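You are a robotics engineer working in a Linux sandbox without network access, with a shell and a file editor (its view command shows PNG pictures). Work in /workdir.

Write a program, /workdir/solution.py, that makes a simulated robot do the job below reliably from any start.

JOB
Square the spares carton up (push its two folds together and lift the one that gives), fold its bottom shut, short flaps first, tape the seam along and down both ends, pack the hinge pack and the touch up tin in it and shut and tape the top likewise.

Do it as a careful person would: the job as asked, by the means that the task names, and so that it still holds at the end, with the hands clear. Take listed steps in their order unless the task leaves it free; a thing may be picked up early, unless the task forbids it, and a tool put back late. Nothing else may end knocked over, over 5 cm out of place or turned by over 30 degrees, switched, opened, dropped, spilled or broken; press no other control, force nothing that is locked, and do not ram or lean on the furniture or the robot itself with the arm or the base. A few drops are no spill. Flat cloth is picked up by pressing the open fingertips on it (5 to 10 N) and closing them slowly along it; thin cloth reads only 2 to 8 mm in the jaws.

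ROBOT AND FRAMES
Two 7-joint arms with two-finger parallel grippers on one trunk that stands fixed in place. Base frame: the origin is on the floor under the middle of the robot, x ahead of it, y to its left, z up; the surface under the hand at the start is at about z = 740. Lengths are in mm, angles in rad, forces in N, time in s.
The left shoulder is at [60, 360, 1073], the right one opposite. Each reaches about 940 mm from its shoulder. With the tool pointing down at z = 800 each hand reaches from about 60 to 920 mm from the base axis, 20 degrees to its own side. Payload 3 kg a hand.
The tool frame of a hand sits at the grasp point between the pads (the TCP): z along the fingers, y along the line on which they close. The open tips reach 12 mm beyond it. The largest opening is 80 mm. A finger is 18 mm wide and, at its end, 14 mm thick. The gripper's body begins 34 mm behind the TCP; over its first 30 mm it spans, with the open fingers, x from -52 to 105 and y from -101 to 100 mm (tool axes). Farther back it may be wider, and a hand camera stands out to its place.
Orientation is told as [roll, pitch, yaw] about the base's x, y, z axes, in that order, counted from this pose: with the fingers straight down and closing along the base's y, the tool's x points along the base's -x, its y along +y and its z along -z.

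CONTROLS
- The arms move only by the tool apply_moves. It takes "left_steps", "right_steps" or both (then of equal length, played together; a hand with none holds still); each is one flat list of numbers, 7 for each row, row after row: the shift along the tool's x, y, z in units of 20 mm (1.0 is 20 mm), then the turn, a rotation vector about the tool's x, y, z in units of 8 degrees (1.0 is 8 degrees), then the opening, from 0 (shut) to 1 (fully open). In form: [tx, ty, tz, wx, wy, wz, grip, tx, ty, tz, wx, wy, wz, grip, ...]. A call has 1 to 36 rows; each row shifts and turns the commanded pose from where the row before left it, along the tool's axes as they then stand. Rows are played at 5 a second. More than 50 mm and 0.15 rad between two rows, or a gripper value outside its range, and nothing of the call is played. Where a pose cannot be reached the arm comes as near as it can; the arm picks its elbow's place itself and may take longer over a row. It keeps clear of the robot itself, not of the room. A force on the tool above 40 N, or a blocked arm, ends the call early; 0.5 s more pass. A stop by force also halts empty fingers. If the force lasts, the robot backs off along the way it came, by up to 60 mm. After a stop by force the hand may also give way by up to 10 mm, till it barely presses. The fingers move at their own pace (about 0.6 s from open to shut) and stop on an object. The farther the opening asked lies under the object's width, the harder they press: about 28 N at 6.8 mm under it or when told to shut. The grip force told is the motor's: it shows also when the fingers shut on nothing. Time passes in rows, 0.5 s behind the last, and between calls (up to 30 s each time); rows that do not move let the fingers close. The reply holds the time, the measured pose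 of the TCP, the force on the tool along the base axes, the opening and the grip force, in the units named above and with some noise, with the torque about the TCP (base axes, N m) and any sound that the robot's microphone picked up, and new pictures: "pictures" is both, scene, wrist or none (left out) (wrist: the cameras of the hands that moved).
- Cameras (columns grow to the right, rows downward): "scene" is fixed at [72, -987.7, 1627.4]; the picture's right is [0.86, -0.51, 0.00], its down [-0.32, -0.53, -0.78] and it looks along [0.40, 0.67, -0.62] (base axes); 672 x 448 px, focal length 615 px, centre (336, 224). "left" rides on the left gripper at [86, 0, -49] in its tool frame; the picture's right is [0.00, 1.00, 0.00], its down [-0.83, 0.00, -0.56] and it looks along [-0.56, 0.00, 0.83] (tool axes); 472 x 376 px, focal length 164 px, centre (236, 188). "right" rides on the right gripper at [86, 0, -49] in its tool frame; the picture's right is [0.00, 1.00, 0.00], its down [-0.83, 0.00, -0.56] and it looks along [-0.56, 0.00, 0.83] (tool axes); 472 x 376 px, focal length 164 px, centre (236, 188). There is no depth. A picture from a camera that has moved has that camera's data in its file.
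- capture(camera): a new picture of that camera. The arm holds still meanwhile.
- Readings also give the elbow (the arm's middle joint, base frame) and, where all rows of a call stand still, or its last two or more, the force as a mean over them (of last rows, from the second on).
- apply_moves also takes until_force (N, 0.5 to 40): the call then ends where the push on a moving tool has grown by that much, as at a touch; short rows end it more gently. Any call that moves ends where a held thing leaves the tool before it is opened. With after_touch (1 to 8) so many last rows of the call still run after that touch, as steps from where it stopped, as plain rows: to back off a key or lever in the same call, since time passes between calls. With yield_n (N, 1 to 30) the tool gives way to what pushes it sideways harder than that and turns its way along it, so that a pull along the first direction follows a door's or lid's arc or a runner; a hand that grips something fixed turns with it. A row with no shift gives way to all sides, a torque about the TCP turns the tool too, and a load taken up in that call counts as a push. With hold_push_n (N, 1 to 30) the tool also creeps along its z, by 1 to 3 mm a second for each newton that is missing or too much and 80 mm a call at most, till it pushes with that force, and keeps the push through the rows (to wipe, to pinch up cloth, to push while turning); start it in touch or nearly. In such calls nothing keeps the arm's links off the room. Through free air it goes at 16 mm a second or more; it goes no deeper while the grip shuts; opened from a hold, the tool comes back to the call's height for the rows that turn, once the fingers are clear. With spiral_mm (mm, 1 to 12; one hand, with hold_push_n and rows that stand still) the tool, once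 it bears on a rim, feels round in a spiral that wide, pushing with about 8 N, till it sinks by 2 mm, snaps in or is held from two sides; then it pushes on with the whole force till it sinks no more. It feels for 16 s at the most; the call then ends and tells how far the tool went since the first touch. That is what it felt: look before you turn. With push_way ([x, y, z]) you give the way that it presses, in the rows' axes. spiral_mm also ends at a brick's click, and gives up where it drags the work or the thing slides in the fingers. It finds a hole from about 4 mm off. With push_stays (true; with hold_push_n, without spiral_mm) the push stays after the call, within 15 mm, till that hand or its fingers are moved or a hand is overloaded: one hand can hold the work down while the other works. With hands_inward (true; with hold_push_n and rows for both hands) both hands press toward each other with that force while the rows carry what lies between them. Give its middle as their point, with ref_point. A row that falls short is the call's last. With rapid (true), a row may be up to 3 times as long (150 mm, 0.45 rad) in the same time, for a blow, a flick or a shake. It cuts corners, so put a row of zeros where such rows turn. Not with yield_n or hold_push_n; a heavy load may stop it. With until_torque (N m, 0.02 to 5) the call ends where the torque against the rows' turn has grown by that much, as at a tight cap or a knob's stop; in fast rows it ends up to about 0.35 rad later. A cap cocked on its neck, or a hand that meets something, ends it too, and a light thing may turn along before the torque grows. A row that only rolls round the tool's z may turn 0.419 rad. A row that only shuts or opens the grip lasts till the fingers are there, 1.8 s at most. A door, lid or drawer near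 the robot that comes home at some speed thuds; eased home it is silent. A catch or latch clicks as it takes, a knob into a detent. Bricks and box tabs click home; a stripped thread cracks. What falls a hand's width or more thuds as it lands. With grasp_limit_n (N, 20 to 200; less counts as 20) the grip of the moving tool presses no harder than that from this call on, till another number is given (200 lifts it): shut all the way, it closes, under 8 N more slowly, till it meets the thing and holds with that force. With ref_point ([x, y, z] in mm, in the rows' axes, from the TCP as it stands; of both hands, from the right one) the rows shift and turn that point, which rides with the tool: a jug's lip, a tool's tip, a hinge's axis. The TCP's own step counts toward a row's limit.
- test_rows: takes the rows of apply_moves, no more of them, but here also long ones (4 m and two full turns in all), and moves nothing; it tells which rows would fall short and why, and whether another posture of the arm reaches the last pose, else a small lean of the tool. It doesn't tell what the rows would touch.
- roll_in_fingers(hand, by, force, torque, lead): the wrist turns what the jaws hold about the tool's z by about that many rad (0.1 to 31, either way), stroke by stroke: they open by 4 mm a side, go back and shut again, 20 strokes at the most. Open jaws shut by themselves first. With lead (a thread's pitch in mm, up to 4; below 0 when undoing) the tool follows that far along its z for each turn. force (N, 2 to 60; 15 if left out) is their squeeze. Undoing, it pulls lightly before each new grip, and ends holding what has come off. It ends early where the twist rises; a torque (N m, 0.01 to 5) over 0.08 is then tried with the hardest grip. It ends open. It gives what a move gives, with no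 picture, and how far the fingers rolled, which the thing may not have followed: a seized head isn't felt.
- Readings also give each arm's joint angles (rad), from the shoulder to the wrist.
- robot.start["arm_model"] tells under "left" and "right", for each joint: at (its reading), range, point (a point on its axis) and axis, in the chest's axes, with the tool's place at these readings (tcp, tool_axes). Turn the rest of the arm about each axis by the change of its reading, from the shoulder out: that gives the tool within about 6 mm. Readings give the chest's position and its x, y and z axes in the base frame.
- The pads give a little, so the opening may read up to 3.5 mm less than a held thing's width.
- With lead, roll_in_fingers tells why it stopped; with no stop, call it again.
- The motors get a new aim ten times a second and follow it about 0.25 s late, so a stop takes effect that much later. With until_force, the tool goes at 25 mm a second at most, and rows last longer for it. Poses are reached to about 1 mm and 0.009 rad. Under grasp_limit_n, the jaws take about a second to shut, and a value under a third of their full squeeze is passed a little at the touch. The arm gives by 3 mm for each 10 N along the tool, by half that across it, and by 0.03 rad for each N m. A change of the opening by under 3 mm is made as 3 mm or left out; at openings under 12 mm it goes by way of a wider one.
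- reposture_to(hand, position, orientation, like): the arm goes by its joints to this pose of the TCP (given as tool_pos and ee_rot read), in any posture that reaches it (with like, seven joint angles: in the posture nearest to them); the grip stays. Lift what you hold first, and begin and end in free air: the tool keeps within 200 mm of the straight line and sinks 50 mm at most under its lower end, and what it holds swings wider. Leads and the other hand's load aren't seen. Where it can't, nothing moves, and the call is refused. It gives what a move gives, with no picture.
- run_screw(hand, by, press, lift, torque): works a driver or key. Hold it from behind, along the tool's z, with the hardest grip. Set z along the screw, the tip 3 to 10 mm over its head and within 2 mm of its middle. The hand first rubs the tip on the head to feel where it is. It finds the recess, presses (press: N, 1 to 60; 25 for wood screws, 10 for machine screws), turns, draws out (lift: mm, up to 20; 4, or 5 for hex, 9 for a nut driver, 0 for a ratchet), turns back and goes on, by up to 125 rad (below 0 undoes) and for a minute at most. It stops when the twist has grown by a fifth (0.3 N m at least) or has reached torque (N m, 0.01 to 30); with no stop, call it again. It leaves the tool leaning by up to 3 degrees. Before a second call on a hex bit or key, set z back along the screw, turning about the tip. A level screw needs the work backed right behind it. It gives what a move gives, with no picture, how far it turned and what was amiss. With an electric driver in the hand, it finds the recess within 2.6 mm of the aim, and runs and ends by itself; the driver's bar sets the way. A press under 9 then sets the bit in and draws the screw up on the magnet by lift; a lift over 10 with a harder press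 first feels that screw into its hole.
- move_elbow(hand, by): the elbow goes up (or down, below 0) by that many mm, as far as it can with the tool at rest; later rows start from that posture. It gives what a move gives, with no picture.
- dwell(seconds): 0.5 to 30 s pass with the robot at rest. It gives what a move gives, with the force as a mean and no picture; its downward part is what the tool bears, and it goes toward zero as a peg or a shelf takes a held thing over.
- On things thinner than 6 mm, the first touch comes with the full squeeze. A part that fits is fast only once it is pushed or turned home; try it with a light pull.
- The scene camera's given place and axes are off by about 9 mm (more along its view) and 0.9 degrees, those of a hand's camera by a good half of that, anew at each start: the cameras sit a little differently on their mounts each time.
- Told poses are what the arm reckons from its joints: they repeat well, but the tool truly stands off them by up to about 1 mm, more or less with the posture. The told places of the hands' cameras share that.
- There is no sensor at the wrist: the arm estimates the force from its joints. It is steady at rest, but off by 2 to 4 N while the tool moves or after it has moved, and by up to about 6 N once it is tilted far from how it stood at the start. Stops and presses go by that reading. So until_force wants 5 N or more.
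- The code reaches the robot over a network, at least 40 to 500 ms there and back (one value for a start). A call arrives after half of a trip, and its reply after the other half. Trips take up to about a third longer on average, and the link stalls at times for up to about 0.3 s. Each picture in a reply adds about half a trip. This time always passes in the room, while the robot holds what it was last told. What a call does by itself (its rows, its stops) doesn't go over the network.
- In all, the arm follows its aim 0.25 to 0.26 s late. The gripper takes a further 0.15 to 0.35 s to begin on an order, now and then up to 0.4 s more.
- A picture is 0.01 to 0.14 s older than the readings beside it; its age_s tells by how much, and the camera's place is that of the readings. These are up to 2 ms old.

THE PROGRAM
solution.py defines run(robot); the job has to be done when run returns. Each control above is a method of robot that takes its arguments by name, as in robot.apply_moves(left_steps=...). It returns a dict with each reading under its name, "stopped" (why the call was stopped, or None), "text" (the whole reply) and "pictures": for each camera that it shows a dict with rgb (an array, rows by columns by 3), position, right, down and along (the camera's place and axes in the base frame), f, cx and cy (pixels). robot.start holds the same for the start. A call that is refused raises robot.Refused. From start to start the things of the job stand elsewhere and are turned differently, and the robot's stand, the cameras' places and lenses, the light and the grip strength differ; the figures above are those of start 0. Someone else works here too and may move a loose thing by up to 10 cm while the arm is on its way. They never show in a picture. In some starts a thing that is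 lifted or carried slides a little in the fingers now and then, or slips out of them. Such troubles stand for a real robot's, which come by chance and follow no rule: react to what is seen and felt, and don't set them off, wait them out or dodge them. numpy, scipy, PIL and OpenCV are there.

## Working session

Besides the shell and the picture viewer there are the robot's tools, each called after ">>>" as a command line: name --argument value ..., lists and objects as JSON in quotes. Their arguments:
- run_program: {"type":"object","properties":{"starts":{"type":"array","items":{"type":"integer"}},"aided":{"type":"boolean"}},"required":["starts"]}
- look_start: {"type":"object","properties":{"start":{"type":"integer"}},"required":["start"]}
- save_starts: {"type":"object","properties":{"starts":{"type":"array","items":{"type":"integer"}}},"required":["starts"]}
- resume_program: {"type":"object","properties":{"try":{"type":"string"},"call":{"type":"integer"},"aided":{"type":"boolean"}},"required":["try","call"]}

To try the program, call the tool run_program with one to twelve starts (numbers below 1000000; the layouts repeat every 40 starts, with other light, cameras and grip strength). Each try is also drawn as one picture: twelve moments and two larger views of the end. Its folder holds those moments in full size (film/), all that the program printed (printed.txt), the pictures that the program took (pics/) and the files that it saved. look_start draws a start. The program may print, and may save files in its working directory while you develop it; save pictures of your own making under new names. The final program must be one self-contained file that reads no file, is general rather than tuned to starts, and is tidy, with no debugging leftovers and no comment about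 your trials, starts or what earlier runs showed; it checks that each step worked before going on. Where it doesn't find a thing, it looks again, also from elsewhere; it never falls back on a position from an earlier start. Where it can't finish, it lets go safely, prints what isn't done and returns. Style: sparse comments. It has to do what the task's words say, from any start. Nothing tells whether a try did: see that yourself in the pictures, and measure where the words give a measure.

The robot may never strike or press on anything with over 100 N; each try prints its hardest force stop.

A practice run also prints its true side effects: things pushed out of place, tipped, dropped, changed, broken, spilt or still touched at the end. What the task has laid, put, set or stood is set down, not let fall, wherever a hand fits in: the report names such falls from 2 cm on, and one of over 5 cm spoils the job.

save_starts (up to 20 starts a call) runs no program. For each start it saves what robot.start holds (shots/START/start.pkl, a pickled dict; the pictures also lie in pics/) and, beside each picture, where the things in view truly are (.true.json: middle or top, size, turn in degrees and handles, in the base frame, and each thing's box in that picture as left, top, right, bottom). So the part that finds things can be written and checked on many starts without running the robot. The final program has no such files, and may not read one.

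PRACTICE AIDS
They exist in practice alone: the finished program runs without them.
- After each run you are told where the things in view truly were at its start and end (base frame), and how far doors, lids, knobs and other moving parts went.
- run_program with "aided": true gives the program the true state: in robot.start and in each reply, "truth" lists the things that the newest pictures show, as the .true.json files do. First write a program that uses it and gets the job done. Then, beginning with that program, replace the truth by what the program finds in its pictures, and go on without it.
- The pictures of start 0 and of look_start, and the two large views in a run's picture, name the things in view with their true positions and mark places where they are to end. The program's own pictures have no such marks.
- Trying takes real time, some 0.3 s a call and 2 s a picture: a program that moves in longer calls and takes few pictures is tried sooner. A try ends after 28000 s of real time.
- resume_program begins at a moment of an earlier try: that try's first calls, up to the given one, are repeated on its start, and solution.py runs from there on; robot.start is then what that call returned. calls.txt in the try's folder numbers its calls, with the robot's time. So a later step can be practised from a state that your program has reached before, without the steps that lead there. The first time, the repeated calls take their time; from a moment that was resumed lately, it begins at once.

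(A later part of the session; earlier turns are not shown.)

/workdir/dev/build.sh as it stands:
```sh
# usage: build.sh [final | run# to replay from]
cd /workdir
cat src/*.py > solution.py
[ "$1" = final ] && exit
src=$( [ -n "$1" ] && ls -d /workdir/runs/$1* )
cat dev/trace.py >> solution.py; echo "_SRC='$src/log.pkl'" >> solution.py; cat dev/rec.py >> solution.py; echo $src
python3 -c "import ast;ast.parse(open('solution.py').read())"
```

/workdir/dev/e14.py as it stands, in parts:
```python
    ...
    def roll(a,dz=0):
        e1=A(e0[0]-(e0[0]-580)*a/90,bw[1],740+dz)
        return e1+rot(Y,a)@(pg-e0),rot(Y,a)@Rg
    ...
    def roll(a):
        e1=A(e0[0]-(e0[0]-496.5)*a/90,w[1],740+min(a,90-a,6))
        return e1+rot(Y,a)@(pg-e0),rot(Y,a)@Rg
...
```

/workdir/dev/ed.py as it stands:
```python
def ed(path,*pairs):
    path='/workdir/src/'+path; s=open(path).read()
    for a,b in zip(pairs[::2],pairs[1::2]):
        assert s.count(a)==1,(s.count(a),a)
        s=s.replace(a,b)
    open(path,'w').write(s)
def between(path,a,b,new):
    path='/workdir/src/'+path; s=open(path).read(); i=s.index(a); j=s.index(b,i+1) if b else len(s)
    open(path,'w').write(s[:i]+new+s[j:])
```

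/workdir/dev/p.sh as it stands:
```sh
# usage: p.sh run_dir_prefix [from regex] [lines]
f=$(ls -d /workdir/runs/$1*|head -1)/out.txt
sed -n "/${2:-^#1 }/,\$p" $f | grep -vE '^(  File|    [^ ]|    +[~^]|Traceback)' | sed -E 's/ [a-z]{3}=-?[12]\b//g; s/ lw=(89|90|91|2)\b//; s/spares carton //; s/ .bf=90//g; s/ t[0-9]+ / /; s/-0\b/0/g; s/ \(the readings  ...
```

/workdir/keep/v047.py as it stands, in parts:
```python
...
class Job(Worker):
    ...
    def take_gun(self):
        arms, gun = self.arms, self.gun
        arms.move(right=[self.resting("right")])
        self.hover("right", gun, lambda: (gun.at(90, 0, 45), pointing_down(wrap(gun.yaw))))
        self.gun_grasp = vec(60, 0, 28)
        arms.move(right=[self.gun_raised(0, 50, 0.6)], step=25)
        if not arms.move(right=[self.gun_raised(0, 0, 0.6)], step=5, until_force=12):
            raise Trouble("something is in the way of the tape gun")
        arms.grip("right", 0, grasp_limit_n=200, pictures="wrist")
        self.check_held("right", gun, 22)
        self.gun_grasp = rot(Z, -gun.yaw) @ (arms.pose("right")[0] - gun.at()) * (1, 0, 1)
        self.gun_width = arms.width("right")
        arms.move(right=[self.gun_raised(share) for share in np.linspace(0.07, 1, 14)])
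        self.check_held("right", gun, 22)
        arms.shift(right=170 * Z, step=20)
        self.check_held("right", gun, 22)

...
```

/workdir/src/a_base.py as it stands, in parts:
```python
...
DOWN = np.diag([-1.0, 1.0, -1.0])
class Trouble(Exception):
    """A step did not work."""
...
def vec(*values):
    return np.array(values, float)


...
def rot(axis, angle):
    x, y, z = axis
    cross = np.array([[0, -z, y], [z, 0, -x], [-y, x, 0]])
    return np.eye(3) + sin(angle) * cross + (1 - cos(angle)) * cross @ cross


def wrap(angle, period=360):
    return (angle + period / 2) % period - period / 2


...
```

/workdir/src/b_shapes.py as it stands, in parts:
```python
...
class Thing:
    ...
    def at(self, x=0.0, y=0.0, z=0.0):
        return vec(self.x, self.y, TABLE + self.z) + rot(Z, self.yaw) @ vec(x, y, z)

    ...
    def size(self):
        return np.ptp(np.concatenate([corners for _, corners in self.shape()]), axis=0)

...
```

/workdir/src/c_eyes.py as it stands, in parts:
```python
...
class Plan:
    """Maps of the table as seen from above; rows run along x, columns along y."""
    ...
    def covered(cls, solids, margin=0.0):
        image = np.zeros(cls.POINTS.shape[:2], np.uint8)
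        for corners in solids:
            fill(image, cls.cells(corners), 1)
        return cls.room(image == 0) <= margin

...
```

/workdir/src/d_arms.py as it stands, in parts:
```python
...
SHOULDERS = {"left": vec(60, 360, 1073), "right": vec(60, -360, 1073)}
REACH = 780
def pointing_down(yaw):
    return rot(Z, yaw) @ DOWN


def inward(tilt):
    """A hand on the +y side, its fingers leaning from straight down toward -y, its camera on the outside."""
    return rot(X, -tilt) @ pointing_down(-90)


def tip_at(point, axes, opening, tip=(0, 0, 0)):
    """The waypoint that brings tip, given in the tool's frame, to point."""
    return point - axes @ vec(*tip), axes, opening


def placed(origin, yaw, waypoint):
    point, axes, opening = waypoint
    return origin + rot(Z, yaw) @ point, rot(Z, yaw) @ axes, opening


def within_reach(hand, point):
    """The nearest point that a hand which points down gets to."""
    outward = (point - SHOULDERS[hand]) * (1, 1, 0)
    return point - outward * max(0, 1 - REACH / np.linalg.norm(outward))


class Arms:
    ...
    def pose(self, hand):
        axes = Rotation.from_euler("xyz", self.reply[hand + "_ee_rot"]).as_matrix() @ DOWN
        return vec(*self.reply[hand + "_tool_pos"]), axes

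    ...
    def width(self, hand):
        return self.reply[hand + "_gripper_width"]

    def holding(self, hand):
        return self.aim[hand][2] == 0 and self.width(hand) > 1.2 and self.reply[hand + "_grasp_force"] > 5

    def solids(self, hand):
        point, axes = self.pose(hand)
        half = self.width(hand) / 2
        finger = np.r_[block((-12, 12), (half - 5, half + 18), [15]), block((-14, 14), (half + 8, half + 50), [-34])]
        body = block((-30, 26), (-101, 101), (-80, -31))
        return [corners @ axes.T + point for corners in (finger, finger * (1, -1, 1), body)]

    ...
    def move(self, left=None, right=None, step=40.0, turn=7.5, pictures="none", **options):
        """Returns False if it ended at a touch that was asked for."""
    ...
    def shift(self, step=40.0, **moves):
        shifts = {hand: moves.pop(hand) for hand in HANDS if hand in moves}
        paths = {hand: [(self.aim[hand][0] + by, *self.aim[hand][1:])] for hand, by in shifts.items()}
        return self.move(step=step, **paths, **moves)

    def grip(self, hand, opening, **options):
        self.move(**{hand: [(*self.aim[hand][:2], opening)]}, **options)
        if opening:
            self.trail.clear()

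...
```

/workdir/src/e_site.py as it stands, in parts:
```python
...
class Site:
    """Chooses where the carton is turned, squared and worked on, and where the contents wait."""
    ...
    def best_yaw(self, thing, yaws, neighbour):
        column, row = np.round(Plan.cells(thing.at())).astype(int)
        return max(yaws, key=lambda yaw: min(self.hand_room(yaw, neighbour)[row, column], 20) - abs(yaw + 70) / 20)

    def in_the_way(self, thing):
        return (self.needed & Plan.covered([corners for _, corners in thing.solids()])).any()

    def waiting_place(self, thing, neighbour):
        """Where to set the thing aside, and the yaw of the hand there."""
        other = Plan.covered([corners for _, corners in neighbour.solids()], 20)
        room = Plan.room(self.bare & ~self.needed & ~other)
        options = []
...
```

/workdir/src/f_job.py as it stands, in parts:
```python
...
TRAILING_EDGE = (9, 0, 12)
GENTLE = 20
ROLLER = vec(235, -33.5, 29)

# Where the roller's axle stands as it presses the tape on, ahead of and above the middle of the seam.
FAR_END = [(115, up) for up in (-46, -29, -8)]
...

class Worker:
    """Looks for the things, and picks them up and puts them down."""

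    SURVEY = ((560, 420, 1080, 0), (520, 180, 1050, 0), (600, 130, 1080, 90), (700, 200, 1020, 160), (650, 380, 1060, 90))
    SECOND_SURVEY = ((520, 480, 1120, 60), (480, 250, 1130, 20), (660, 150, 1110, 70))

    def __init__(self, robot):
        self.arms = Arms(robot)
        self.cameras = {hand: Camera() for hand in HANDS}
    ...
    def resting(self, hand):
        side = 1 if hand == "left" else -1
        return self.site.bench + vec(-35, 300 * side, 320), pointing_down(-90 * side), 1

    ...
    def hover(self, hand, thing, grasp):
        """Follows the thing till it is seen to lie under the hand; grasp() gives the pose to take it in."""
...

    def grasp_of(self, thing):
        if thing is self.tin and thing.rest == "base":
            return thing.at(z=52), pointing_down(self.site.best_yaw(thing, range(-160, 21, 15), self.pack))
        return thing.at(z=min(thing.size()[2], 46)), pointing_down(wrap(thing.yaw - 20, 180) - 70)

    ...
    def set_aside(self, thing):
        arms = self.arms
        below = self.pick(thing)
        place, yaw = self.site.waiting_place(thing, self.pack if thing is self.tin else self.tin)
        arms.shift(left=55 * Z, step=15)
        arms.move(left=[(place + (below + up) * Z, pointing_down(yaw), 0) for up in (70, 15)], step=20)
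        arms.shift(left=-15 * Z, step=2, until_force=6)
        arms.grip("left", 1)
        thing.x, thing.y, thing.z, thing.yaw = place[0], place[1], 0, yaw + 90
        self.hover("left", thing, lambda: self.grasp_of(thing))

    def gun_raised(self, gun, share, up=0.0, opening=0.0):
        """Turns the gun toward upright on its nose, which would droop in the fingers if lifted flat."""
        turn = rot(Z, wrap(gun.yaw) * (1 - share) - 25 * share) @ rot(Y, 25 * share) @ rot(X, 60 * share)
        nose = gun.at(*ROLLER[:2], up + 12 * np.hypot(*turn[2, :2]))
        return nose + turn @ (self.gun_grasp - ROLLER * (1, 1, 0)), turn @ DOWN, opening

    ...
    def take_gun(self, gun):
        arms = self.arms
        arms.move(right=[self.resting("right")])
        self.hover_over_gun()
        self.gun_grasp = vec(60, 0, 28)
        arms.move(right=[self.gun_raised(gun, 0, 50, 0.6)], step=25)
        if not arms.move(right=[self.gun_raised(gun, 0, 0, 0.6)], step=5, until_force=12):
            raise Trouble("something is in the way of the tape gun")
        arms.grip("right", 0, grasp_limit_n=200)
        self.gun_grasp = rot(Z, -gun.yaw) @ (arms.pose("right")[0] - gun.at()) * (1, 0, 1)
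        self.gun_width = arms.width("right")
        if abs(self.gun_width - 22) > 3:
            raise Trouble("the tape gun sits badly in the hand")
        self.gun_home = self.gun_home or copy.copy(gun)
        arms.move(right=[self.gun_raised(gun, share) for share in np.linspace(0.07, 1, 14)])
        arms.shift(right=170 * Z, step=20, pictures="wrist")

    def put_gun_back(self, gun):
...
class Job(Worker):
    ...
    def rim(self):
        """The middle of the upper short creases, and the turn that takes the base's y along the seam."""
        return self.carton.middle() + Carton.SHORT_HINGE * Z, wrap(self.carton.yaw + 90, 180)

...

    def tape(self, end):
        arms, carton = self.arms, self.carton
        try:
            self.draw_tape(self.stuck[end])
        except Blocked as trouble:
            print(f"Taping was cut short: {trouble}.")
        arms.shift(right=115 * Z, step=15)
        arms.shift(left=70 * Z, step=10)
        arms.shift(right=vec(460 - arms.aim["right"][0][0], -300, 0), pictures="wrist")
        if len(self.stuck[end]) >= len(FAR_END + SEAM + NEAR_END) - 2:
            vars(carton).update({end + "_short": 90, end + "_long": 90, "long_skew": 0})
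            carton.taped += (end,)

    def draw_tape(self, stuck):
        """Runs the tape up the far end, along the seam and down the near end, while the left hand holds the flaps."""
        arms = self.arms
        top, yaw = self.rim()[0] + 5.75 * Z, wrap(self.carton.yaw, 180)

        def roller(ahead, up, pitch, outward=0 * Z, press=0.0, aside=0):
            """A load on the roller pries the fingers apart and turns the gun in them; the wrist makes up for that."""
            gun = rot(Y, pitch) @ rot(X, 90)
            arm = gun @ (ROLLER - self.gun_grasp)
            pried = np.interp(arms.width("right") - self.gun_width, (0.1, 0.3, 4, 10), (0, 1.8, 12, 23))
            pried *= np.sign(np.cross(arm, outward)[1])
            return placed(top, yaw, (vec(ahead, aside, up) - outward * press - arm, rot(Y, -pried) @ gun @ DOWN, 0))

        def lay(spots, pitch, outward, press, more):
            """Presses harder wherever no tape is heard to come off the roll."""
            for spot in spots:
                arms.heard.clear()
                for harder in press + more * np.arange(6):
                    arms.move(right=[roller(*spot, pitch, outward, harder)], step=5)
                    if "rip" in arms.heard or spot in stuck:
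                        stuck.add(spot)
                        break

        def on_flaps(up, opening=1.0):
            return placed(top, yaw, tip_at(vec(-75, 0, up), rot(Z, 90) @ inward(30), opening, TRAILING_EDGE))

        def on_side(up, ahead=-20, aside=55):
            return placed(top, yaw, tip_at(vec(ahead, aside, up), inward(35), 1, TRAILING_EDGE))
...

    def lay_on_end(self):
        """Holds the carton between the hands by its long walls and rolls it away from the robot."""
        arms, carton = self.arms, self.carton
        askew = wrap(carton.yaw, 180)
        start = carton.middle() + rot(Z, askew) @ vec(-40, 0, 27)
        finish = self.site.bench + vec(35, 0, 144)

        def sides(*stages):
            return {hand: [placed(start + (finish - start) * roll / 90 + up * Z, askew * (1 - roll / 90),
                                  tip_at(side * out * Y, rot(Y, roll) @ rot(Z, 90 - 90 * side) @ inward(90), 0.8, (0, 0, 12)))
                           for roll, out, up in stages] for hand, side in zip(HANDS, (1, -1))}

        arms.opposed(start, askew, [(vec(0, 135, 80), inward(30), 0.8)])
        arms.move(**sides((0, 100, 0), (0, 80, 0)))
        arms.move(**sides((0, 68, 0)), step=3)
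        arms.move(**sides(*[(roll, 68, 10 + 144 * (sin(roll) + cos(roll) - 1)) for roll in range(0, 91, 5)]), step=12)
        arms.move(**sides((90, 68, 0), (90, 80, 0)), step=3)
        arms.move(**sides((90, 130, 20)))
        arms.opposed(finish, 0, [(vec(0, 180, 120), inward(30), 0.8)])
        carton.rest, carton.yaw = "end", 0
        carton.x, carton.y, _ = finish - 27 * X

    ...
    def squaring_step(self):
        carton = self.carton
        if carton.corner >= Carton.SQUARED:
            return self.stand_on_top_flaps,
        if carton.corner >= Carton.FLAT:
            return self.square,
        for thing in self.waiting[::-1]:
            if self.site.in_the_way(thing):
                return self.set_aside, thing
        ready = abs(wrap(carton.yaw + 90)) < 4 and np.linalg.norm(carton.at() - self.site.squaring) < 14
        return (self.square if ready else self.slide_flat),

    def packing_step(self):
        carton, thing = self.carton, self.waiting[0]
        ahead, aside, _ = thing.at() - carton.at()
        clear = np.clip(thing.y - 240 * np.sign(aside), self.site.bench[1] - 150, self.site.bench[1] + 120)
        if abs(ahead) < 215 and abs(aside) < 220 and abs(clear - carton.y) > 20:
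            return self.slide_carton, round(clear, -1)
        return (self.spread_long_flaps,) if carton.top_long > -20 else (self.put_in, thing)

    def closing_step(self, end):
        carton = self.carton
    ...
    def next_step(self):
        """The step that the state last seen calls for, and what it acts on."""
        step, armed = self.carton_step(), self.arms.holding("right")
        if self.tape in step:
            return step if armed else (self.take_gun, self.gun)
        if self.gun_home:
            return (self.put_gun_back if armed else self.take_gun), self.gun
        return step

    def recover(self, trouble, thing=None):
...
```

```bash
cd /workdir; cat > /tmp/e.py <<'EOF'
exec(open('dev/ed.py').read())
ed('d_arms.py','''def within_reach(hand, point):
    """The nearest point that a hand which points down gets to."""
    outward = (point - SHOULDERS[hand]) * (1, 1, 0)
    return point - outward * max(0, 1 - REACH / np.linalg.norm(outward))
''','''def from_shoulder(hand, point):
    outward = (point - SHOULDERS[hand]) * (1, 1, 0)
    return np.linalg.norm(outward), outward / np.linalg.norm(outward)


def within_reach(hand, point):
    """The nearest point that a hand which points down gets to."""
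    distance, outward = from_shoulder(hand, point)
    return point - outward * max(0, distance - REACH)


def leaning_out(hand, point, axes):
    """Leans the fingers outward as far as it takes to reach the point, mostly about the line on which they close."""
    distance, outward = from_shoulder(hand, point)
    lean = np.interp(distance - REACH, (5, 46, 75, 96, 110), (0, 10, 20, 30, 40))
    hinge = axes.T @ np.cross(outward, Z)
    favoured = hinge * (1, 4, 0)
    return axes @ Rotation.from_rotvec(lean * favoured / (hinge @ favoured), degrees=True).as_matrix()
''')
ed('e_site.py','''    def in_the_way(self, thing):
        return (self.needed & Plan.covered([corners for _, corners in thing.solids()])).any()
''','''    def in_the_way(self, thing):
        return (self.needed & Plan.covered([corners for _, corners in thing.solids()])).any()

    @staticmethod
    def far_off(thing):
        return from_shoulder("left", thing.at())[0] > REACH + 12
''')
between('f_job.py','    def grasp_of(','    def gun_raised(','''    def grasp_yaw(self, thing):
        if thing is self.pack or thing.rest != "base":
            return wrap(thing.yaw - 20, 180) - 70
        return self.site.best_yaw(thing, range(-40 if Site.far_off(thing) else -160, 21, 15), self.pack)

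    def grasp_of(self, thing):
        axes, (_, length, height) = pointing_down(self.grasp_yaw(thing)), thing.size()
        distance, outward = from_shoulder("left", thing.at())
        nearer = np.clip((distance - REACH - 50) / 2, 0, length / 2 - 25) * (outward @ axes[:, 0])
        point = thing.at(z=min(height, 52 if thing.rest == "base" else 44)) - nearer * axes[:, 0]
        return point, leaning_out("left", point, axes)

    def pick(self, thing):
        """Lifts the pack or the tin with the left hand; returns the hand's pose about the thing's foot, at yaw zero."""
        arms = self.arms
        point, axes = self.grasp_of(thing)
        overhead = within_reach("left", vec(*point[:2], arms.aim["left"][0][2]))
        arms.move(left=[(overhead, axes, 1)], right=[self.resting("right")])
        point, axes = self.hover("left", thing, lambda: self.grasp_of(thing))
        arms.move(left=[(point + 40 * Z, axes, 1)], step=25)
        if not arms.move(left=[(point, axes, 1)], step=5, until_force=10):
            raise Trouble(f"something is in the way of the {thing.name}")
        arms.grip("left", 0, grasp_limit_n=GENTLE)
        if abs(arms.width("left") - thing.size()[0]) > 4:
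            raise Trouble(f"the {thing.name} sits badly in the hand")
        arms.shift(left=15 * Z, step=4)
        return placed(0, -self.grasp_yaw(thing), (point - thing.at(), axes, 0))

    def set_aside(self, thing):
        arms = self.arms
        hold = self.pick(thing)
        place, yaw = self.site.waiting_place(thing, self.pack if thing is self.tin else self.tin)
        arms.shift(left=55 * Z, step=15)
        arms.move(left=[placed(place + up * Z, yaw, hold) for up in (70, 15)], step=20)
        arms.shift(left=-15 * Z, step=2, until_force=6)
        arms.grip("left", 1)
        arms.shift(left=40 * Z, step=20)
        thing.x, thing.y, thing.z, thing.yaw = place[0], place[1], 0, yaw + 90
        self.hover("left", thing, lambda: self.grasp_of(thing))

''')
ed('f_job.py','''        below = self.pick(thing)
        far_half''','''        below = self.pick(thing)[0][2]
        far_half''','''            if self.site.in_the_way(thing):
''','''            if self.site.in_the_way(thing) or Site.far_off(thing):
''','''            return self.slide_carton, round(clear, -1)
''','''            return self.slide_carton, round(clear, -1)
        if Site.far_off(thing):
            return self.set_aside, thing
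''','''        arms.shift(right=170 * Z, step=20, pictures="wrist")''','''        arms.shift(right=170 * Z, step=20)''')
between('f_job.py','    def tape(self, end):','    def lay_on_end(','''    def tape(self, end):
        arms, carton = self.arms, self.carton
        try:
            self.draw_tape(self.stuck[end])
        except Trouble as trouble:
            if not arms.holding("right"):
                raise
            print(f"The tape was not run to its end: {trouble}.")
        finally:
            if len(self.stuck[end]) >= len(FAR_END + SEAM + NEAR_END) - 1 and NEAR_END[-1] in self.stuck[end]:
                vars(carton).update({end + "_short": 90, end + "_long": 90, "long_skew": 0})
                carton.taped += (end,)
        arms.shift(right=115 * Z, step=15)
        arms.shift(left=70 * Z, step=10)
        arms.shift(right=vec(460 - arms.aim["right"][0][0], -300, 0))
        self.put_gun_back(self.gun)

    def draw_tape(self, stuck):
        """Runs the tape up the far end, along the seam and down the near end, while the left hand holds the flaps."""
        arms = self.arms
        top, yaw = self.rim()[0] + 5.75 * Z, wrap(self.carton.yaw, 180)
        missed = []

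        def roller(point, pitch, outward=0 * Z, press=0.0):
            """A load on the roller pries the fingers apart and turns the gun in them; the wrist makes up for that."""
            gun = rot(Y, pitch) @ rot(X, 90)
            arm = gun @ (ROLLER - self.gun_grasp)
            pried = np.interp(arms.width("right") - self.gun_width, (0.1, 0.3, 4), (0, 1.8, 12))
            pried *= np.sign(np.cross(arm, outward)[1])
            return placed(top, yaw, (point - outward * press - arm, rot(Y, -pried) @ gun @ DOWN, 0))

        def lay(spots, pitch, outward, press, more):
            """Rolls to and fro, pressing harder, wherever no tape is heard to come off the roll."""
            for spot in spots:
                for attempt in range(5):
                    points = [spot + by * np.cross(outward, Y) for by in ((-6, 6, 0) if attempt else (0,))]
                    arms.move(right=[roller(point, pitch, outward, press + more * attempt) for point in points], step=5)
                    if "rip" in arms.heard or spot in stuck:
                        stuck.add(spot)
                        break
                else:
                    missed.append(spot)
                if len(missed) > 1:
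                    arms.move(right=[roller(spot + 8 * outward, pitch)], step=5, turn=3)
                    raise Trouble("it does not take")
                arms.heard.clear()

        def on_flaps(up, opening=1.0):
            return placed(top, yaw, tip_at(vec(-75, 0, up), rot(Z, 90) @ inward(30), opening, TRAILING_EDGE))

        def on_side(up, ahead=-20, aside=55):
            return placed(top, yaw, tip_at(vec(ahead, aside, up), inward(35), 1, TRAILING_EDGE))

        arms.move(left=[on_flaps(80)])
        arms.move(left=[on_flaps(-3)], step=6)
        arms.move(left=[on_flaps(-7, 0.6)], step=2)
        arms.heard.clear()
        arms.move(right=[roller((120, -200, 90), 60), roller((135, 0, 40), 100), roller((128, 0, -43), 100)])
        lay(FAR_END, 100, X, 9, 2)
        arms.move(right=[roller(FAR_END[-1], 100)], step=5, turn=3)
        arms.move(right=[roller((121, 0, 8), 100), roller((118, 0, 28), 92), roller((89, 0, 28), 86)], step=10)
        if not arms.move(right=[roller((89, 0, 2), 86)], step=2, until_force=6):
            self.gun_grasp += X * (roller((89, 0, 13), 86)[0] - arms.pose("right")[0])[2]
        lay(SEAM[:5], 86, Z, 4, 1.5)
        arms.shift(right=8 * Z, step=4)
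        arms.move(left=[on_flaps(60, 0.6)], step=10)
        arms.move(left=[on_side(90, -130, 160), on_side(40)])
        arms.move(left=[on_side(-7)], step=6)
        arms.shift(right=-8 * Z, step=4)
        lay(SEAM[5:], 84, Z, 4, 1.5)
        arms.move(right=[roller((-95, 0, 19), 80), roller((-120, 0, 17), 50), roller((-121, 0, -4), 20)], step=12)
        lay(NEAR_END, 20, -X, 3, 1.5)
        for pitch in (30, *range(48, 65, 3)):
            arms.move(right=[roller((-115, 0, -53), pitch, -X, 2)], step=6)
            if "snap" in arms.heard:
                break
        arms.move(right=[roller((-145, 0, -55), 47)], step=15)

''')
between('f_job.py',"# Where the roller's axle",'class Worker','''# Where the roller's axle stands as it presses the tape on, from the middle of the seam.
FAR_END = [(115, 0, up) for up in (-43, -27, -8)]
SEAM = [(ahead, 0, 14) for ahead in (89, 75, 58, 42, 25, 8, -8, -25, -42, -58, -75, -90)]
NEAR_END = [(-115, 0, up) for up in (-4, -24, -41)]


''')
ed('f_job.py','''        if self.gun_home:
            return (self.put_gun_back if armed else self.take_gun), self.gun
        return step
''','''        if self.gun_home:
            return (self.put_gun_back if armed else self.take_gun), self.gun
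        return step
''')
EOF
python3 /tmp/e.py; sh dev/build.sh
```

```text
(no output)
```

>>> run_program --starts '[40,15,30,17]' --aided true

```text
start 40: the program ran to its end; ended at 678 s after 290 calls; force stops 0; side effects: none; picture: runs/049_start40/film.png
truly, at the start (base frame, mm): spares carton middle [704.0, -206.0, 742.0], turned -100.0 degrees; hinge pack middle [542.0, 132.0, 760.0], turned 125.0 degrees; spares carton inside top [663.0, -199.0, 813.0], turned -100.0 degrees; touch up tin middle [648.0, 19.0, 769.0], turned -95.0 degrees; circuit breaker middle [635.0, 325.0, 778.0], turned -90.0 degrees; circuit breaker middle [635.0, 375.0, 778.0], turned -90.0 degrees; circuit breaker middle [765.0, 340.0, 778.0], turned -90.0 degrees; thumb screw middle [535.0, 410.0, 758.0], turned -90.0 degrees; fault current switch middle [635.0, 440.0, 778.0], turned -90.0 degrees; circuit breaker middle [765.0, 390.0, 778.0], turned -90.0 degrees; spares carton back bottom flap middle [597.0, -329.0, 751.0], turned to 0.0 degrees (shut 90.0, open 0.0); circuit breaker middle [765.0, 440.0, 778.0], turned -90.0 degrees; spares carton back wall middle [680.0, -344.0, 751.0], turned to 178.0 degrees (shut 90.0, open 0.0); spares carton front bottom flap middle [622.0, -192.0, 742.0], turned to 0.0 degrees (shut 90.0, open 0.0); spares carton left bottom flap middle [631.0, -163.0, 748.0], turned to 0.0 degrees (shut 90.0, open 0.0); spares carton back top flap middle [762.0, -359.0, 751.0], turned to 0.0 degrees (shut 90.0, open 0.0)
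truly, at the end (base frame, mm): spares carton middle [640.0, -106.0, 859.0], turned 10.0 degrees; hinge pack middle [523.0, 266.0, 760.0], turned -90.0 degrees; spares carton inside top [628.0, -35.0, 901.0], turned 10.0 degrees; touch up tin middle [745.0, 222.0, 769.0], turned -160.0 degrees; spares carton back bottom flap middle [623.0, 1.0, 907.0], turned to 90.1 degrees (shut 90.0, open 0.0); spares carton right bottom flap middle [694.0, -24.0, 903.0], turned to 89.8 degrees (shut 90.0, open 0.0); spares carton back wall middle [617.0, 36.0, 859.0], turned to 90.4 degrees (shut 90.0, open 0.0); spares carton left bottom flap middle [563.0, -46.0, 903.0], turned to 89.7 degrees (shut 90.0, open 0.0); spares carton front bottom flap middle [634.0, -71.0, 907.0], turned to 90.1 degrees (shut 90.0, open 0.0); spares carton right wall middle [729.0, -18.0, 859.0], turned to 89.6 degrees (shut 90.0, open 0.0); spares carton left wall middle [528.0, -52.0, 859.0], turned to 89.6 degrees (shut 90.0, open 0.0); spares carton back top flap middle [617.0, 36.0, 775.0], turned to 0.3 degrees (shut 90.0, open 0.0); spares carton left top flap middle [528.0, -52.0, 779.0], turned to 0.0 degrees (shut 90.0, open 0.0); spares carton front top flap middle [640.0, -105.0, 775.0], turned to 1.3 degrees (shut 90.0, open 0.0); circuit breaker middle [635.0, 325.0, 778.0], turned -90.0 degrees; circuit breaker middle [765.0, 340.0, 778.0], turned -90.0 degrees
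truly, parts that move: spares carton back bottom flap turns from 90 (shut) to 0 (open) degrees: 0 at the start, 0 to 90.3 on the way, 90.1 at the end; spares carton back wall turns from 90 (shut) to 0 (open) degrees: 178 at the start, 75.8 to 178 on the way, 90.4 at the end; spares carton front bottom flap turns from 90 (shut) to 0 (open) degrees: 0 at the start, 0 to 90.3 on the way, 90.1 at the end; spares carton left bottom flap turns from 90 (shut) to 0 (open) degrees: 0 at the start, 0 to 93.8 on the way, 89.7 at the end; spares carton back top flap turns from 90 (shut) to 0 (open) degrees: 0 at the start, -4.4 to 1 on the way, 0.3 at the end; spares carton left wall turns from 90 (shut) to 0 (open) degrees: 2 at the start, 2 to 104.2 on the way, 89.6 at the end; spares carton left top flap turns from 90 (shut) to 0 (open) degrees: 0 at the start, 0 to 0 on the way, 0 at the end; spares carton front top flap turns from 90 (shut) to 0 (open) degrees: 0 at the start, 0 to 7.3 on the way, 1.3 at the end

start 15: the program ran to its end; ended at 650 s after 268 calls; force stops 0; side effects: none; picture: runs/049_start15/film.png
truly, at the start (base frame, mm): spares carton middle [700.0, -160.0, 742.0], turned -90.0 degrees; hinge pack middle [864.0, -17.0, 760.0], turned -100.0 degrees; spares carton inside top [658.0, -160.0, 813.0], turned -90.0 degrees; touch up tin middle [692.0, 83.0, 769.0], turned -20.0 degrees; circuit breaker middle [685.0, 325.0, 778.0], turned -90.0 degrees; spares carton back bottom flap middle [616.0, -300.0, 751.0], turned to 0.0 degrees (shut 90.0, open 0.0); thumb screw middle [585.0, 410.0, 758.0], turned -90.0 degrees; circuit breaker middle [685.0, 375.0, 778.0], turned -90.0 degrees; spares carton back wall middle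 [700.0, -300.0, 751.0], turned to 178.0 degrees (shut 90.0, open 0.0); spares carton front bottom flap middle [616.0, -160.0, 742.0], turned to 0.0 degrees (shut 90.0, open 0.0); fault current switch middle [685.0, 440.0, 778.0], turned -90.0 degrees; spares carton left bottom flap middle [620.0, -130.0, 748.0], turned to 0.0 degrees (shut 90.0, open 0.0); spares carton back top flap middle [784.0, -300.0, 751.0], turned to 0.0 degrees (shut 90.0, open 0.0); circuit breaker middle [815.0, 340.0, 778.0], turned -90.0 degrees; spares carton left wall middle [700.0, -130.0, 748.0], turned to 2.0 degrees (shut 90.0, open 0.0); blue tape gun middle [709.0, -546.0, 769.0], turned 10.0 degrees
truly, at the end (base frame, mm): spares carton middle [640.0, -110.0, 859.0], turned 6.0 degrees; hinge pack middle [591.0, 276.0, 760.0], turned -91.0 degrees; spares carton inside top [632.0, -39.0, 901.0], turned 6.0 degrees; touch up tin middle [791.0, 223.0, 769.0], turned -85.0 degrees; spares carton back bottom flap middle [629.0, -3.0, 907.0], turned to 90.0 degrees (shut 90.0, open 0.0); spares carton front bottom flap middle [636.0, -75.0, 907.0], turned to 90.0 degrees (shut 90.0, open 0.0); spares carton left bottom flap middle [567.0, -46.0, 903.0], turned to 89.7 degrees (shut 90.0, open 0.0); spares carton right bottom flap middle [698.0, -31.0, 903.0], turned to 89.7 degrees (shut 90.0, open 0.0); spares carton back wall middle [625.0, 33.0, 859.0], turned to 90.3 degrees (shut 90.0, open 0.0); spares carton left wall middle [531.0, -50.0, 859.0], turned to 89.7 degrees (shut 90.0, open 0.0); spares carton right wall middle [734.0, -27.0, 859.0], turned to 89.7 degrees (shut 90.0, open 0.0); spares carton back top flap middle [625.0, 33.0, 775.0], turned to -0.4 degrees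 (shut 90.0, open 0.0); spares carton front top flap middle [640.0, -109.0, 775.0], turned to 1.0 degrees (shut 90.0, open 0.0); spares carton left top flap middle [531.0, -50.0, 779.0], turned to 0.0 degrees (shut 90.0, open 0.0); circuit breaker middle [685.0, 325.0, 778.0], turned -90.0 degrees; circuit breaker middle [685.0, 375.0, 778.0], turned -90.0 degrees
truly, parts that move: spares carton back bottom flap turns from 90 (shut) to 0 (open) degrees: 0 at the start, -0.2 to 90.3 on the way, 90 at the end; spares carton back wall turns from 90 (shut) to 0 (open) degrees: 178 at the start, 78.9 to 178 on the way, 90.3 at the end; spares carton front bottom flap turns from 90 (shut) to 0 (open) degrees: 0 at the start, 0 to 90.3 on the way, 90 at the end; spares carton left bottom flap turns from 90 (shut) to 0 (open) degrees: 0 at the start, 0 to 94.1 on the way, 89.7 at the end; spares carton back top flap turns from 90 (shut) to 0 (open) degrees: 0 at the start, -4.9 to 1.1 on the way, -0.4 at the end; spares carton left wall turns from 90 (shut) to 0 (open) degrees: 2 at the start, 2 to 101.1 on the way, 89.7 at the end; spares carton left top flap turns from 90 (shut) to 0 (open) degrees: 0 at the start, 0 to 0 on the way, 0 at the end; spares carton front top flap turns from 90 (shut) to 0 (open) degrees: 0 at the start, 0 to 1.1 on the way, 1 at the end

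start 30: the program ran to its end; ended at 37 s after 16 calls; force stops 0; side effects: none; picture: runs/049_start30/film.png
truly, at the start (base frame, mm): spares carton middle [579.0, -120.0, 742.0], turned -72.0 degrees; hinge pack middle [742.0, 22.0, 760.0], turned 31.0 degrees; spares carton inside top [539.0, -134.0, 813.0], turned -72.0 degrees; touch up tin middle [856.0, 69.0, 769.0], turned -145.0 degrees; spares carton back bottom flap middle [543.0, -279.0, 751.0], turned to 0.0 degrees (shut 90.0, open 0.0); spares carton right bottom flap middle [556.0, -307.0, 744.0], turned to -0.0 degrees (shut 90.0, open 0.0); circuit breaker middle [635.0, 325.0, 778.0], turned -90.0 degrees; spares carton back wall middle [623.0, -253.0, 751.0], turned to 178.0 degrees (shut 90.0, open 0.0); spares carton right wall middle [632.0, -282.0, 744.0], turned to 2.0 degrees (shut 90.0, open 0.0); circuit breaker middle [635.0, 375.0, 778.0], turned -90.0 degrees; spares carton front bottom flap middle [499.0, -147.0, 742.0], turned to 0.0 degrees (shut 90.0, open 0.0); spares carton left bottom flap middle [494.0, -117.0, 748.0], turned to 0.0 degrees (shut 90.0, open 0.0); thumb screw middle [535.0, 410.0, 758.0], turned -90.0 degrees; spares carton back top flap middle [702.0, -227.0, 751.0], turned to 0.0 degrees (shut 90.0, open 0.0); spares carton left wall middle [569.0, -92.0, 748.0], turned to 2.0 degrees (shut 90.0, open 0.0); spares carton right top flap middle [708.0, -257.0, 744.0], turned to -0.0 degrees (shut 90.0, open 0.0)
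truly, at the end (base frame, mm): hinge pack middle [742.0, 22.0, 760.0], turned 31.0 degrees; spares carton inside top [539.0, -134.0, 813.0], turned -72.0 degrees; touch up tin middle [825.0, 197.0, 769.0], turned 128.0 degrees; circuit breaker middle [765.0, 340.0, 778.0], turned -90.0 degrees; circuit breaker middle [765.0, 390.0, 778.0], turned -90.0 degrees; circuit breaker middle [635.0, 325.0, 778.0], turned -90.0 degrees; circuit breaker middle [765.0, 440.0, 778.0], turned -90.0 degrees; circuit breaker middle [635.0, 375.0, 778.0], turned -90.0 degrees; spares carton back bottom flap middle [543.0, -279.0, 751.0], turned to 0.0 degrees (shut 90.0, open 0.0); spares carton right bottom flap middle [556.0, -307.0, 744.0], turned to -0.0 degrees (shut 90.0, open 0.0); fault current switch middle [635.0, 440.0, 778.0], turned -90.0 degrees; spares carton back wall middle [623.0, -253.0, 751.0], turned to 178.0 degrees (shut 90.0, open 0.0); spares carton right wall middle [632.0, -282.0, 744.0], turned to 2.0 degrees (shut 90.0, open 0.0); spares carton back top flap middle [702.0, -227.0, 751.0], turned to 0.0 degrees (shut 90.0, open 0.0); spares carton right top flap middle [708.0, -257.0, 744.0], turned to -0.0 degrees (shut 90.0, open 0.0); spares carton left top flap middle [645.0, -67.0, 748.0], turned to 0.0 degrees (shut 90.0, open 0.0)
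truly, parts that move: spares carton back bottom flap turns from 90 (shut) to 0 (open) degrees: 0 at the start, 0 to 0 on the way, 0 at the end; spares carton right bottom flap turns from 90 (shut) to 0 (open) degrees: -0 at the start, -0 to -0 on the way, -0 at the end; spares carton back wall turns from 90 (shut) to 0 (open) degrees: 178 at the start, 178 to 178 on the way, 178 at the end; spares carton right wall turns from 90 (shut) to 0 (open) degrees: 2 at the start, 2 to 2 on the way, 2 at the end; spares carton front bottom flap turns from 90 (shut) to 0 (open) degrees: 0 at the start, 0 to 0 on the way, 0 at the end; spares carton left bottom flap turns from 90 (shut) to 0 (open) degrees: 0 at the start, 0 to 0 on the way, 0 at the end; spares carton back top flap turns from 90 (shut) to 0 (open) degrees: 0 at the start, 0 to 0 on the way, 0 at the end; spares carton left wall turns from 90 (shut) to 0 (open) degrees: 2 at the start, 2 to 2 on the way, 2 at the end

start 17: the program ran to its end; ended at 152 s after 59 calls; force stops 0; side effects: none; picture: runs/049_start17/film.png
truly, at the start (base frame, mm): spares carton middle [749.0, -168.0, 742.0], turned -117.0 degrees; hinge pack middle [838.0, 65.0, 760.0], turned 23.0 degrees; spares carton inside top [712.0, -149.0, 813.0], turned -117.0 degrees; touch up tin middle [819.0, 204.0, 769.0], turned -36.0 degrees; spares carton back bottom flap middle [611.0, -255.0, 751.0], turned to 0.0 degrees (shut 90.0, open 0.0); spares carton right wall middle [672.0, -320.0, 744.0], turned to 2.0 degrees (shut 90.0, open 0.0); spares carton back wall middle [685.0, -293.0, 751.0], turned to 178.0 degrees (shut 90.0, open 0.0); circuit breaker middle [735.0, 375.0, 778.0], turned -90.0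 degrees; spares carton back top flap middle [760.0, -331.0, 751.0], turned to 0.0 degrees (shut 90.0, open 0.0); circuit breaker middle [735.0, 425.0, 778.0], turned -90.0 degrees; thumb screw middle [635.0, 460.0, 758.0], turned -90.0 degrees; spares carton front bottom flap middle [674.0, -130.0, 742.0], turned to 0.0 degrees (shut 90.0, open 0.0); spares carton left bottom flap middle [692.0, -105.0, 748.0], turned to 0.0 degrees (shut 90.0, open 0.0); fault current switch middle [735.0, 490.0, 778.0], turned -90.0 degrees; spares carton left wall middle [763.0, -142.0, 748.0], turned to 2.0 degrees (shut 90.0, open 0.0); circuit breaker middle [865.0, 390.0, 778.0], turned -90.0 degrees
truly, at the end (base frame, mm): spares carton middle [751.0, -146.0, 742.0], turned -104.0 degrees; hinge pack middle [718.0, 253.0, 760.0], turned 45.0 degrees; spares carton inside top [710.0, -136.0, 813.0], turned -104.0 degrees; touch up tin middle [819.0, 204.0, 769.0], turned -36.0 degrees; spares carton back wall middle [718.0, -282.0, 751.0], turned to 178.0 degrees (shut 90.0, open 0.0); spares carton left bottom flap middle [681.0, -98.0, 748.0], turned to 0.0 degrees (shut 90.0, open 0.0); spares carton back top flap middle [800.0, -301.0, 751.0], turned to 0.0 degrees (shut 90.0, open 0.0); spares carton left wall middle [758.0, -116.0, 748.0], turned to 2.0 degrees (shut 90.0, open 0.0); spares carton front bottom flap middle [670.0, -126.0, 742.0], turned to 0.0 degrees (shut 90.0, open 0.0); spares carton back bottom flap middle [637.0, -262.0, 751.0], turned to 0.0 degrees (shut 90.0, open 0.0); spares carton left top flap middle [836.0, -135.0, 748.0], turned to 0.0 degrees (shut 90.0, open 0.0); spares carton front top flap middle [833.0, -165.0, 742.0], turned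 to 0.0 degrees (shut 90.0, open 0.0); blue tape gun middle [819.0, -515.0, 769.0], turned 4.0 degrees; spares carton leaflet middle [1049.0, -204.0, 873.0], turned -93.0 degrees
truly, parts that move: spares carton back bottom flap turns from 90 (shut) to 0 (open) degrees: 0 at the start, 0 to 0 on the way, 0 at the end; spares carton right wall turns from 90 (shut) to 0 (open) degrees: 2 at the start, 2 to 2 on the way, 2 at the end; spares carton back wall turns from 90 (shut) to 0 (open) degrees: 178 at the start, 178 to 178 on the way, 178 at the end; spares carton back top flap turns from 90 (shut) to 0 (open) degrees: 0 at the start, 0 to 0 on the way, 0 at the end; spares carton front bottom flap turns from 90 (shut) to 0 (open) degrees: 0 at the start, 0 to 0 on the way, 0 at the end; spares carton left bottom flap turns from 90 (shut) to 0 (open) degrees: 0 at the start, 0 to 0 on the way, 0 at the end; spares carton left wall turns from 90 (shut) to 0 (open) degrees: 2 at the start, 2 to 2 on the way, 2 at the end; spares carton right bottom flap turns from 90 (shut) to 0 (open) degrees: -0 at the start, -0 to -0 on the way, -0 at the end
```

```bash
cd /workdir; python3 dev/sum.py 049 | cut -c1-140; sh dev/p.sh 049_start30 '^#6 ' 40 | cut -c1-150;  sh dev/p.sh 049_start17 ' go:' 22 | cut -c1-150
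```

```text
049_start15 #268 back_off:557 t650 lay78 F(18, '#68 fold_long_flaps:955') pack q0.74 e1.6 tin q0.83 e1.5 gun q0.69 e2.1 carton q0.88 e2.3
      #133 The tape was not run to its end: it does not take.
      #190 The tape was not run to its end: it does not take.
      #247 The tape was not run to its end: it does not take.
      #263 take_gun:809 t630 stopped in row 14 (right hand): the held thing left the tool
      #263 Could not take gun: the hand is empty.
      #268 Stopped, as the step 'take gun' does not work. Still to do: shut and tape the bottom, pack the hinge pack, pac
049_start17 #59 back_off:557 t152 lay0 F(10, '#55 go:846') pack q0.83 e2.8 tin q0.81 e2.4 gun q0.85 e0.7 carton q0.93 e1.0
      #59 Stopped, as the step 'slide flat' does not work. Still to do: square the carton, shut and tape the bottom, pac
049_start30 #16 back_off:557 t37 lay0 F(4, '#16 back_off:557') pack q0.89 e0.7 tin q0.79 e1.2 gun q0.78 e0.0
      #13 set_aside:779 t32 out of reach, approached as far as the arm can: row 12 (row 
      #13 Could not set aside: a pose was out of reach.
      #14 retrace:547 t33 out of reach, approached as far as the arm can: row 1 (row 1
      #15 back_off:557 t36 out of reach, approached as far as the arm can: row 6 (row 6
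      #16 back_off:557 t37 out of reach, approached as far as the arm can: row 6 (row 6
      #16 Stopped, as a pose was out of reach. Still to do: square the carton, shut and tape the bottom, pack the hinge 
049_start40 #290 back_off:557 t678 lay80 F(25, '#77 fold_long_flaps:955') pack q0.84 e2.2 tin q0.78 e2.4 gun q0.76 e3.1 carton q0.88 e3.0
      #9 Could not set aside: something is in the way of the touch up tin.
      #143 The tape was not run to its end: it does not take.
      #200 The tape was not run to its end: it does not take.
      #257 The tape was not run to its end: it does not take.
      #279 draw_tape:1052 t647 out of reach, approached as far as the arm can: row 17 (row 
      #279 The tape was not run to its end: a pose was out of reach.
      #280 tape:1007 t648 out of reach, approached as far as the arm can: row 4 (row 4
      #280 Could not tape: a pose was out of reach.
      #281 retrace:547 t650 out of reach, approached as far as the arm can: row 1 (row 1
      #290 Stopped, as the step 'tape' does not work. Still to do: shut and tape the bottom, pack the hinge pack, pack th
#6 pick:763 L[792 90 1058] F[-1 2 0] R[560 -335 1061] F[1 1 1] 
#7 hover:740 L[854 69 920] F[0 1 0] 
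   SEE touch up tin q0.79 [856.4  68.8   3.5] {} err [  0.4  0.2 -31.5]
#8 pick:765 L[854 71 834] F[0 -1 2] 
#9 pick:766 L[854 70 792] F[0 0 0] 
#10 pick:768 L[855 71 792] F[0 0 0] w56.2 in[5 1 23] t0 
#11 pick:771 L[854 71 808] F[-1 1 -2] w56.2 in[4 1 23] t0 
#12 set_aside:778 L[854 71 862] F[0 0 -2] w56.2 in[4 2 23] t0 
#13 set_aside:779 L[829 197 863] F[0 0 -2] w56.2  in[4 1 23] t0 left hand out of reach: row 12 (row 12: the arm is stretched; short by 5.0 mm and 0.05
Could not set aside: a pose was out of reach.
#14 retrace:547 L[827 201 854] F[0 2 -1] w56.2 R[560 -335 1061] F[0 2 2]  in[4 1 24] t0 left hand out of reach: row 1 (row 1: the arm is stretched; sh
#15 back_off:557 L[828 207 874] F[0 1 0] R[560 -335 1061] F[0 2 2]  left hand out of reach: row 6 (row 6: the arm is stretched; short by 8.0 mm and 0.
#16 back_off:557 L[828 211 890] F[-1 0 -1] R[560 -335 1061] F[0 3 2]  left hand out of reach: row 6 (row 6: the arm is stretched; short by 16.0 mm and
Stopped, as a pose was out of reach. Still to do: square the carton, shut and tape the bottom, pack the hinge pack, pack the touch up tin, shut and ta
#19 go:846 L[561 265 1060] F[-1 1 0] R[718 -230 780] F[0 -1 0] 
#20 go:846 L[561 265 1060] F[-1 0 0] R[718 -231 764] F[-3 -1 8] 
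#21 go:846 L[561 265 1060] F[-1 0 0] R[735 -210 764] F[-3 -3 9] 
#22 go:846 L[561 265 1060] F[-1 0 0] R[734 -210 800] F[0 0 0] 
#23 see_carton:719 L[712 -69 985] F[-1 -1 0] R[734 -335 985] F[-1 -1 0] 
   SEE q0.93 [ 726.  -221.2  247.6] {} err [ 0.5 0.7 0.4]
#24 go:846 L[560 265 1060] F[0 -1 0] R[727 -221 780] F[0 -2 -1] 
#25 go:846 L[560 265 1061] F[0 -1 0] R[727 -222 764] F[-3 -3 8] 
#26 go:846 L[560 265 1061] F[0 -1 0] R[736 -210 764] F[-2 -2 8] 
#27 go:846 L[560 265 1060] F[0 -1 0] R[736 -210 800] F[1 -1 0] 
#28 see_carton:719 L[710 -69 984] F[-2 0 0] R[735 -336 985] F[0 0 0] 
   SEE q0.95 [ 729.6 -217.4  250.2] {} err [ 0.6 0.4  0.2]
#29 go:846 L[560 265 1061] F[-2 0 0] R[729 -216 780] F[0 -1 0] 
#30 go:846 L[559 265 1061] F[-2 1 0] R[730 -216 764] F[-2 -2 6] 
#31 go:846 L[559 264 1061] F[-1 0 0] R[736 -209 764] F[-2 -4 8] 
#32 go:846 L[560 265 1060] F[-2 0 0] R[734 -209 800] F[1 -1 -1] 
#33 see_carton:719 L[712 -69 986] F[-2 0 0] R[736 -334 985] F[0 -1 -1] 
   SEE q0.97 [ 733.2 -210.9  252.5] {} err [ 0.7  0.6 0.5]
#34 go:846 L[558 266 1059] F[-1 0 0] R[734 -211 780] F[0 -1 1] 
#35 go:846 L[558 266 1059] F[0 0 0] R[734 -211 764] F[-4 -2 9] 
#36 go:846 L[559 265 1059] F[-1 0 -1] R[736 -209 764] F[0 2 8] 
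#37 go:846 L[559 265 1059] F[-1 0 -1] R[735 -210 800] F[0 0 -1] 
```

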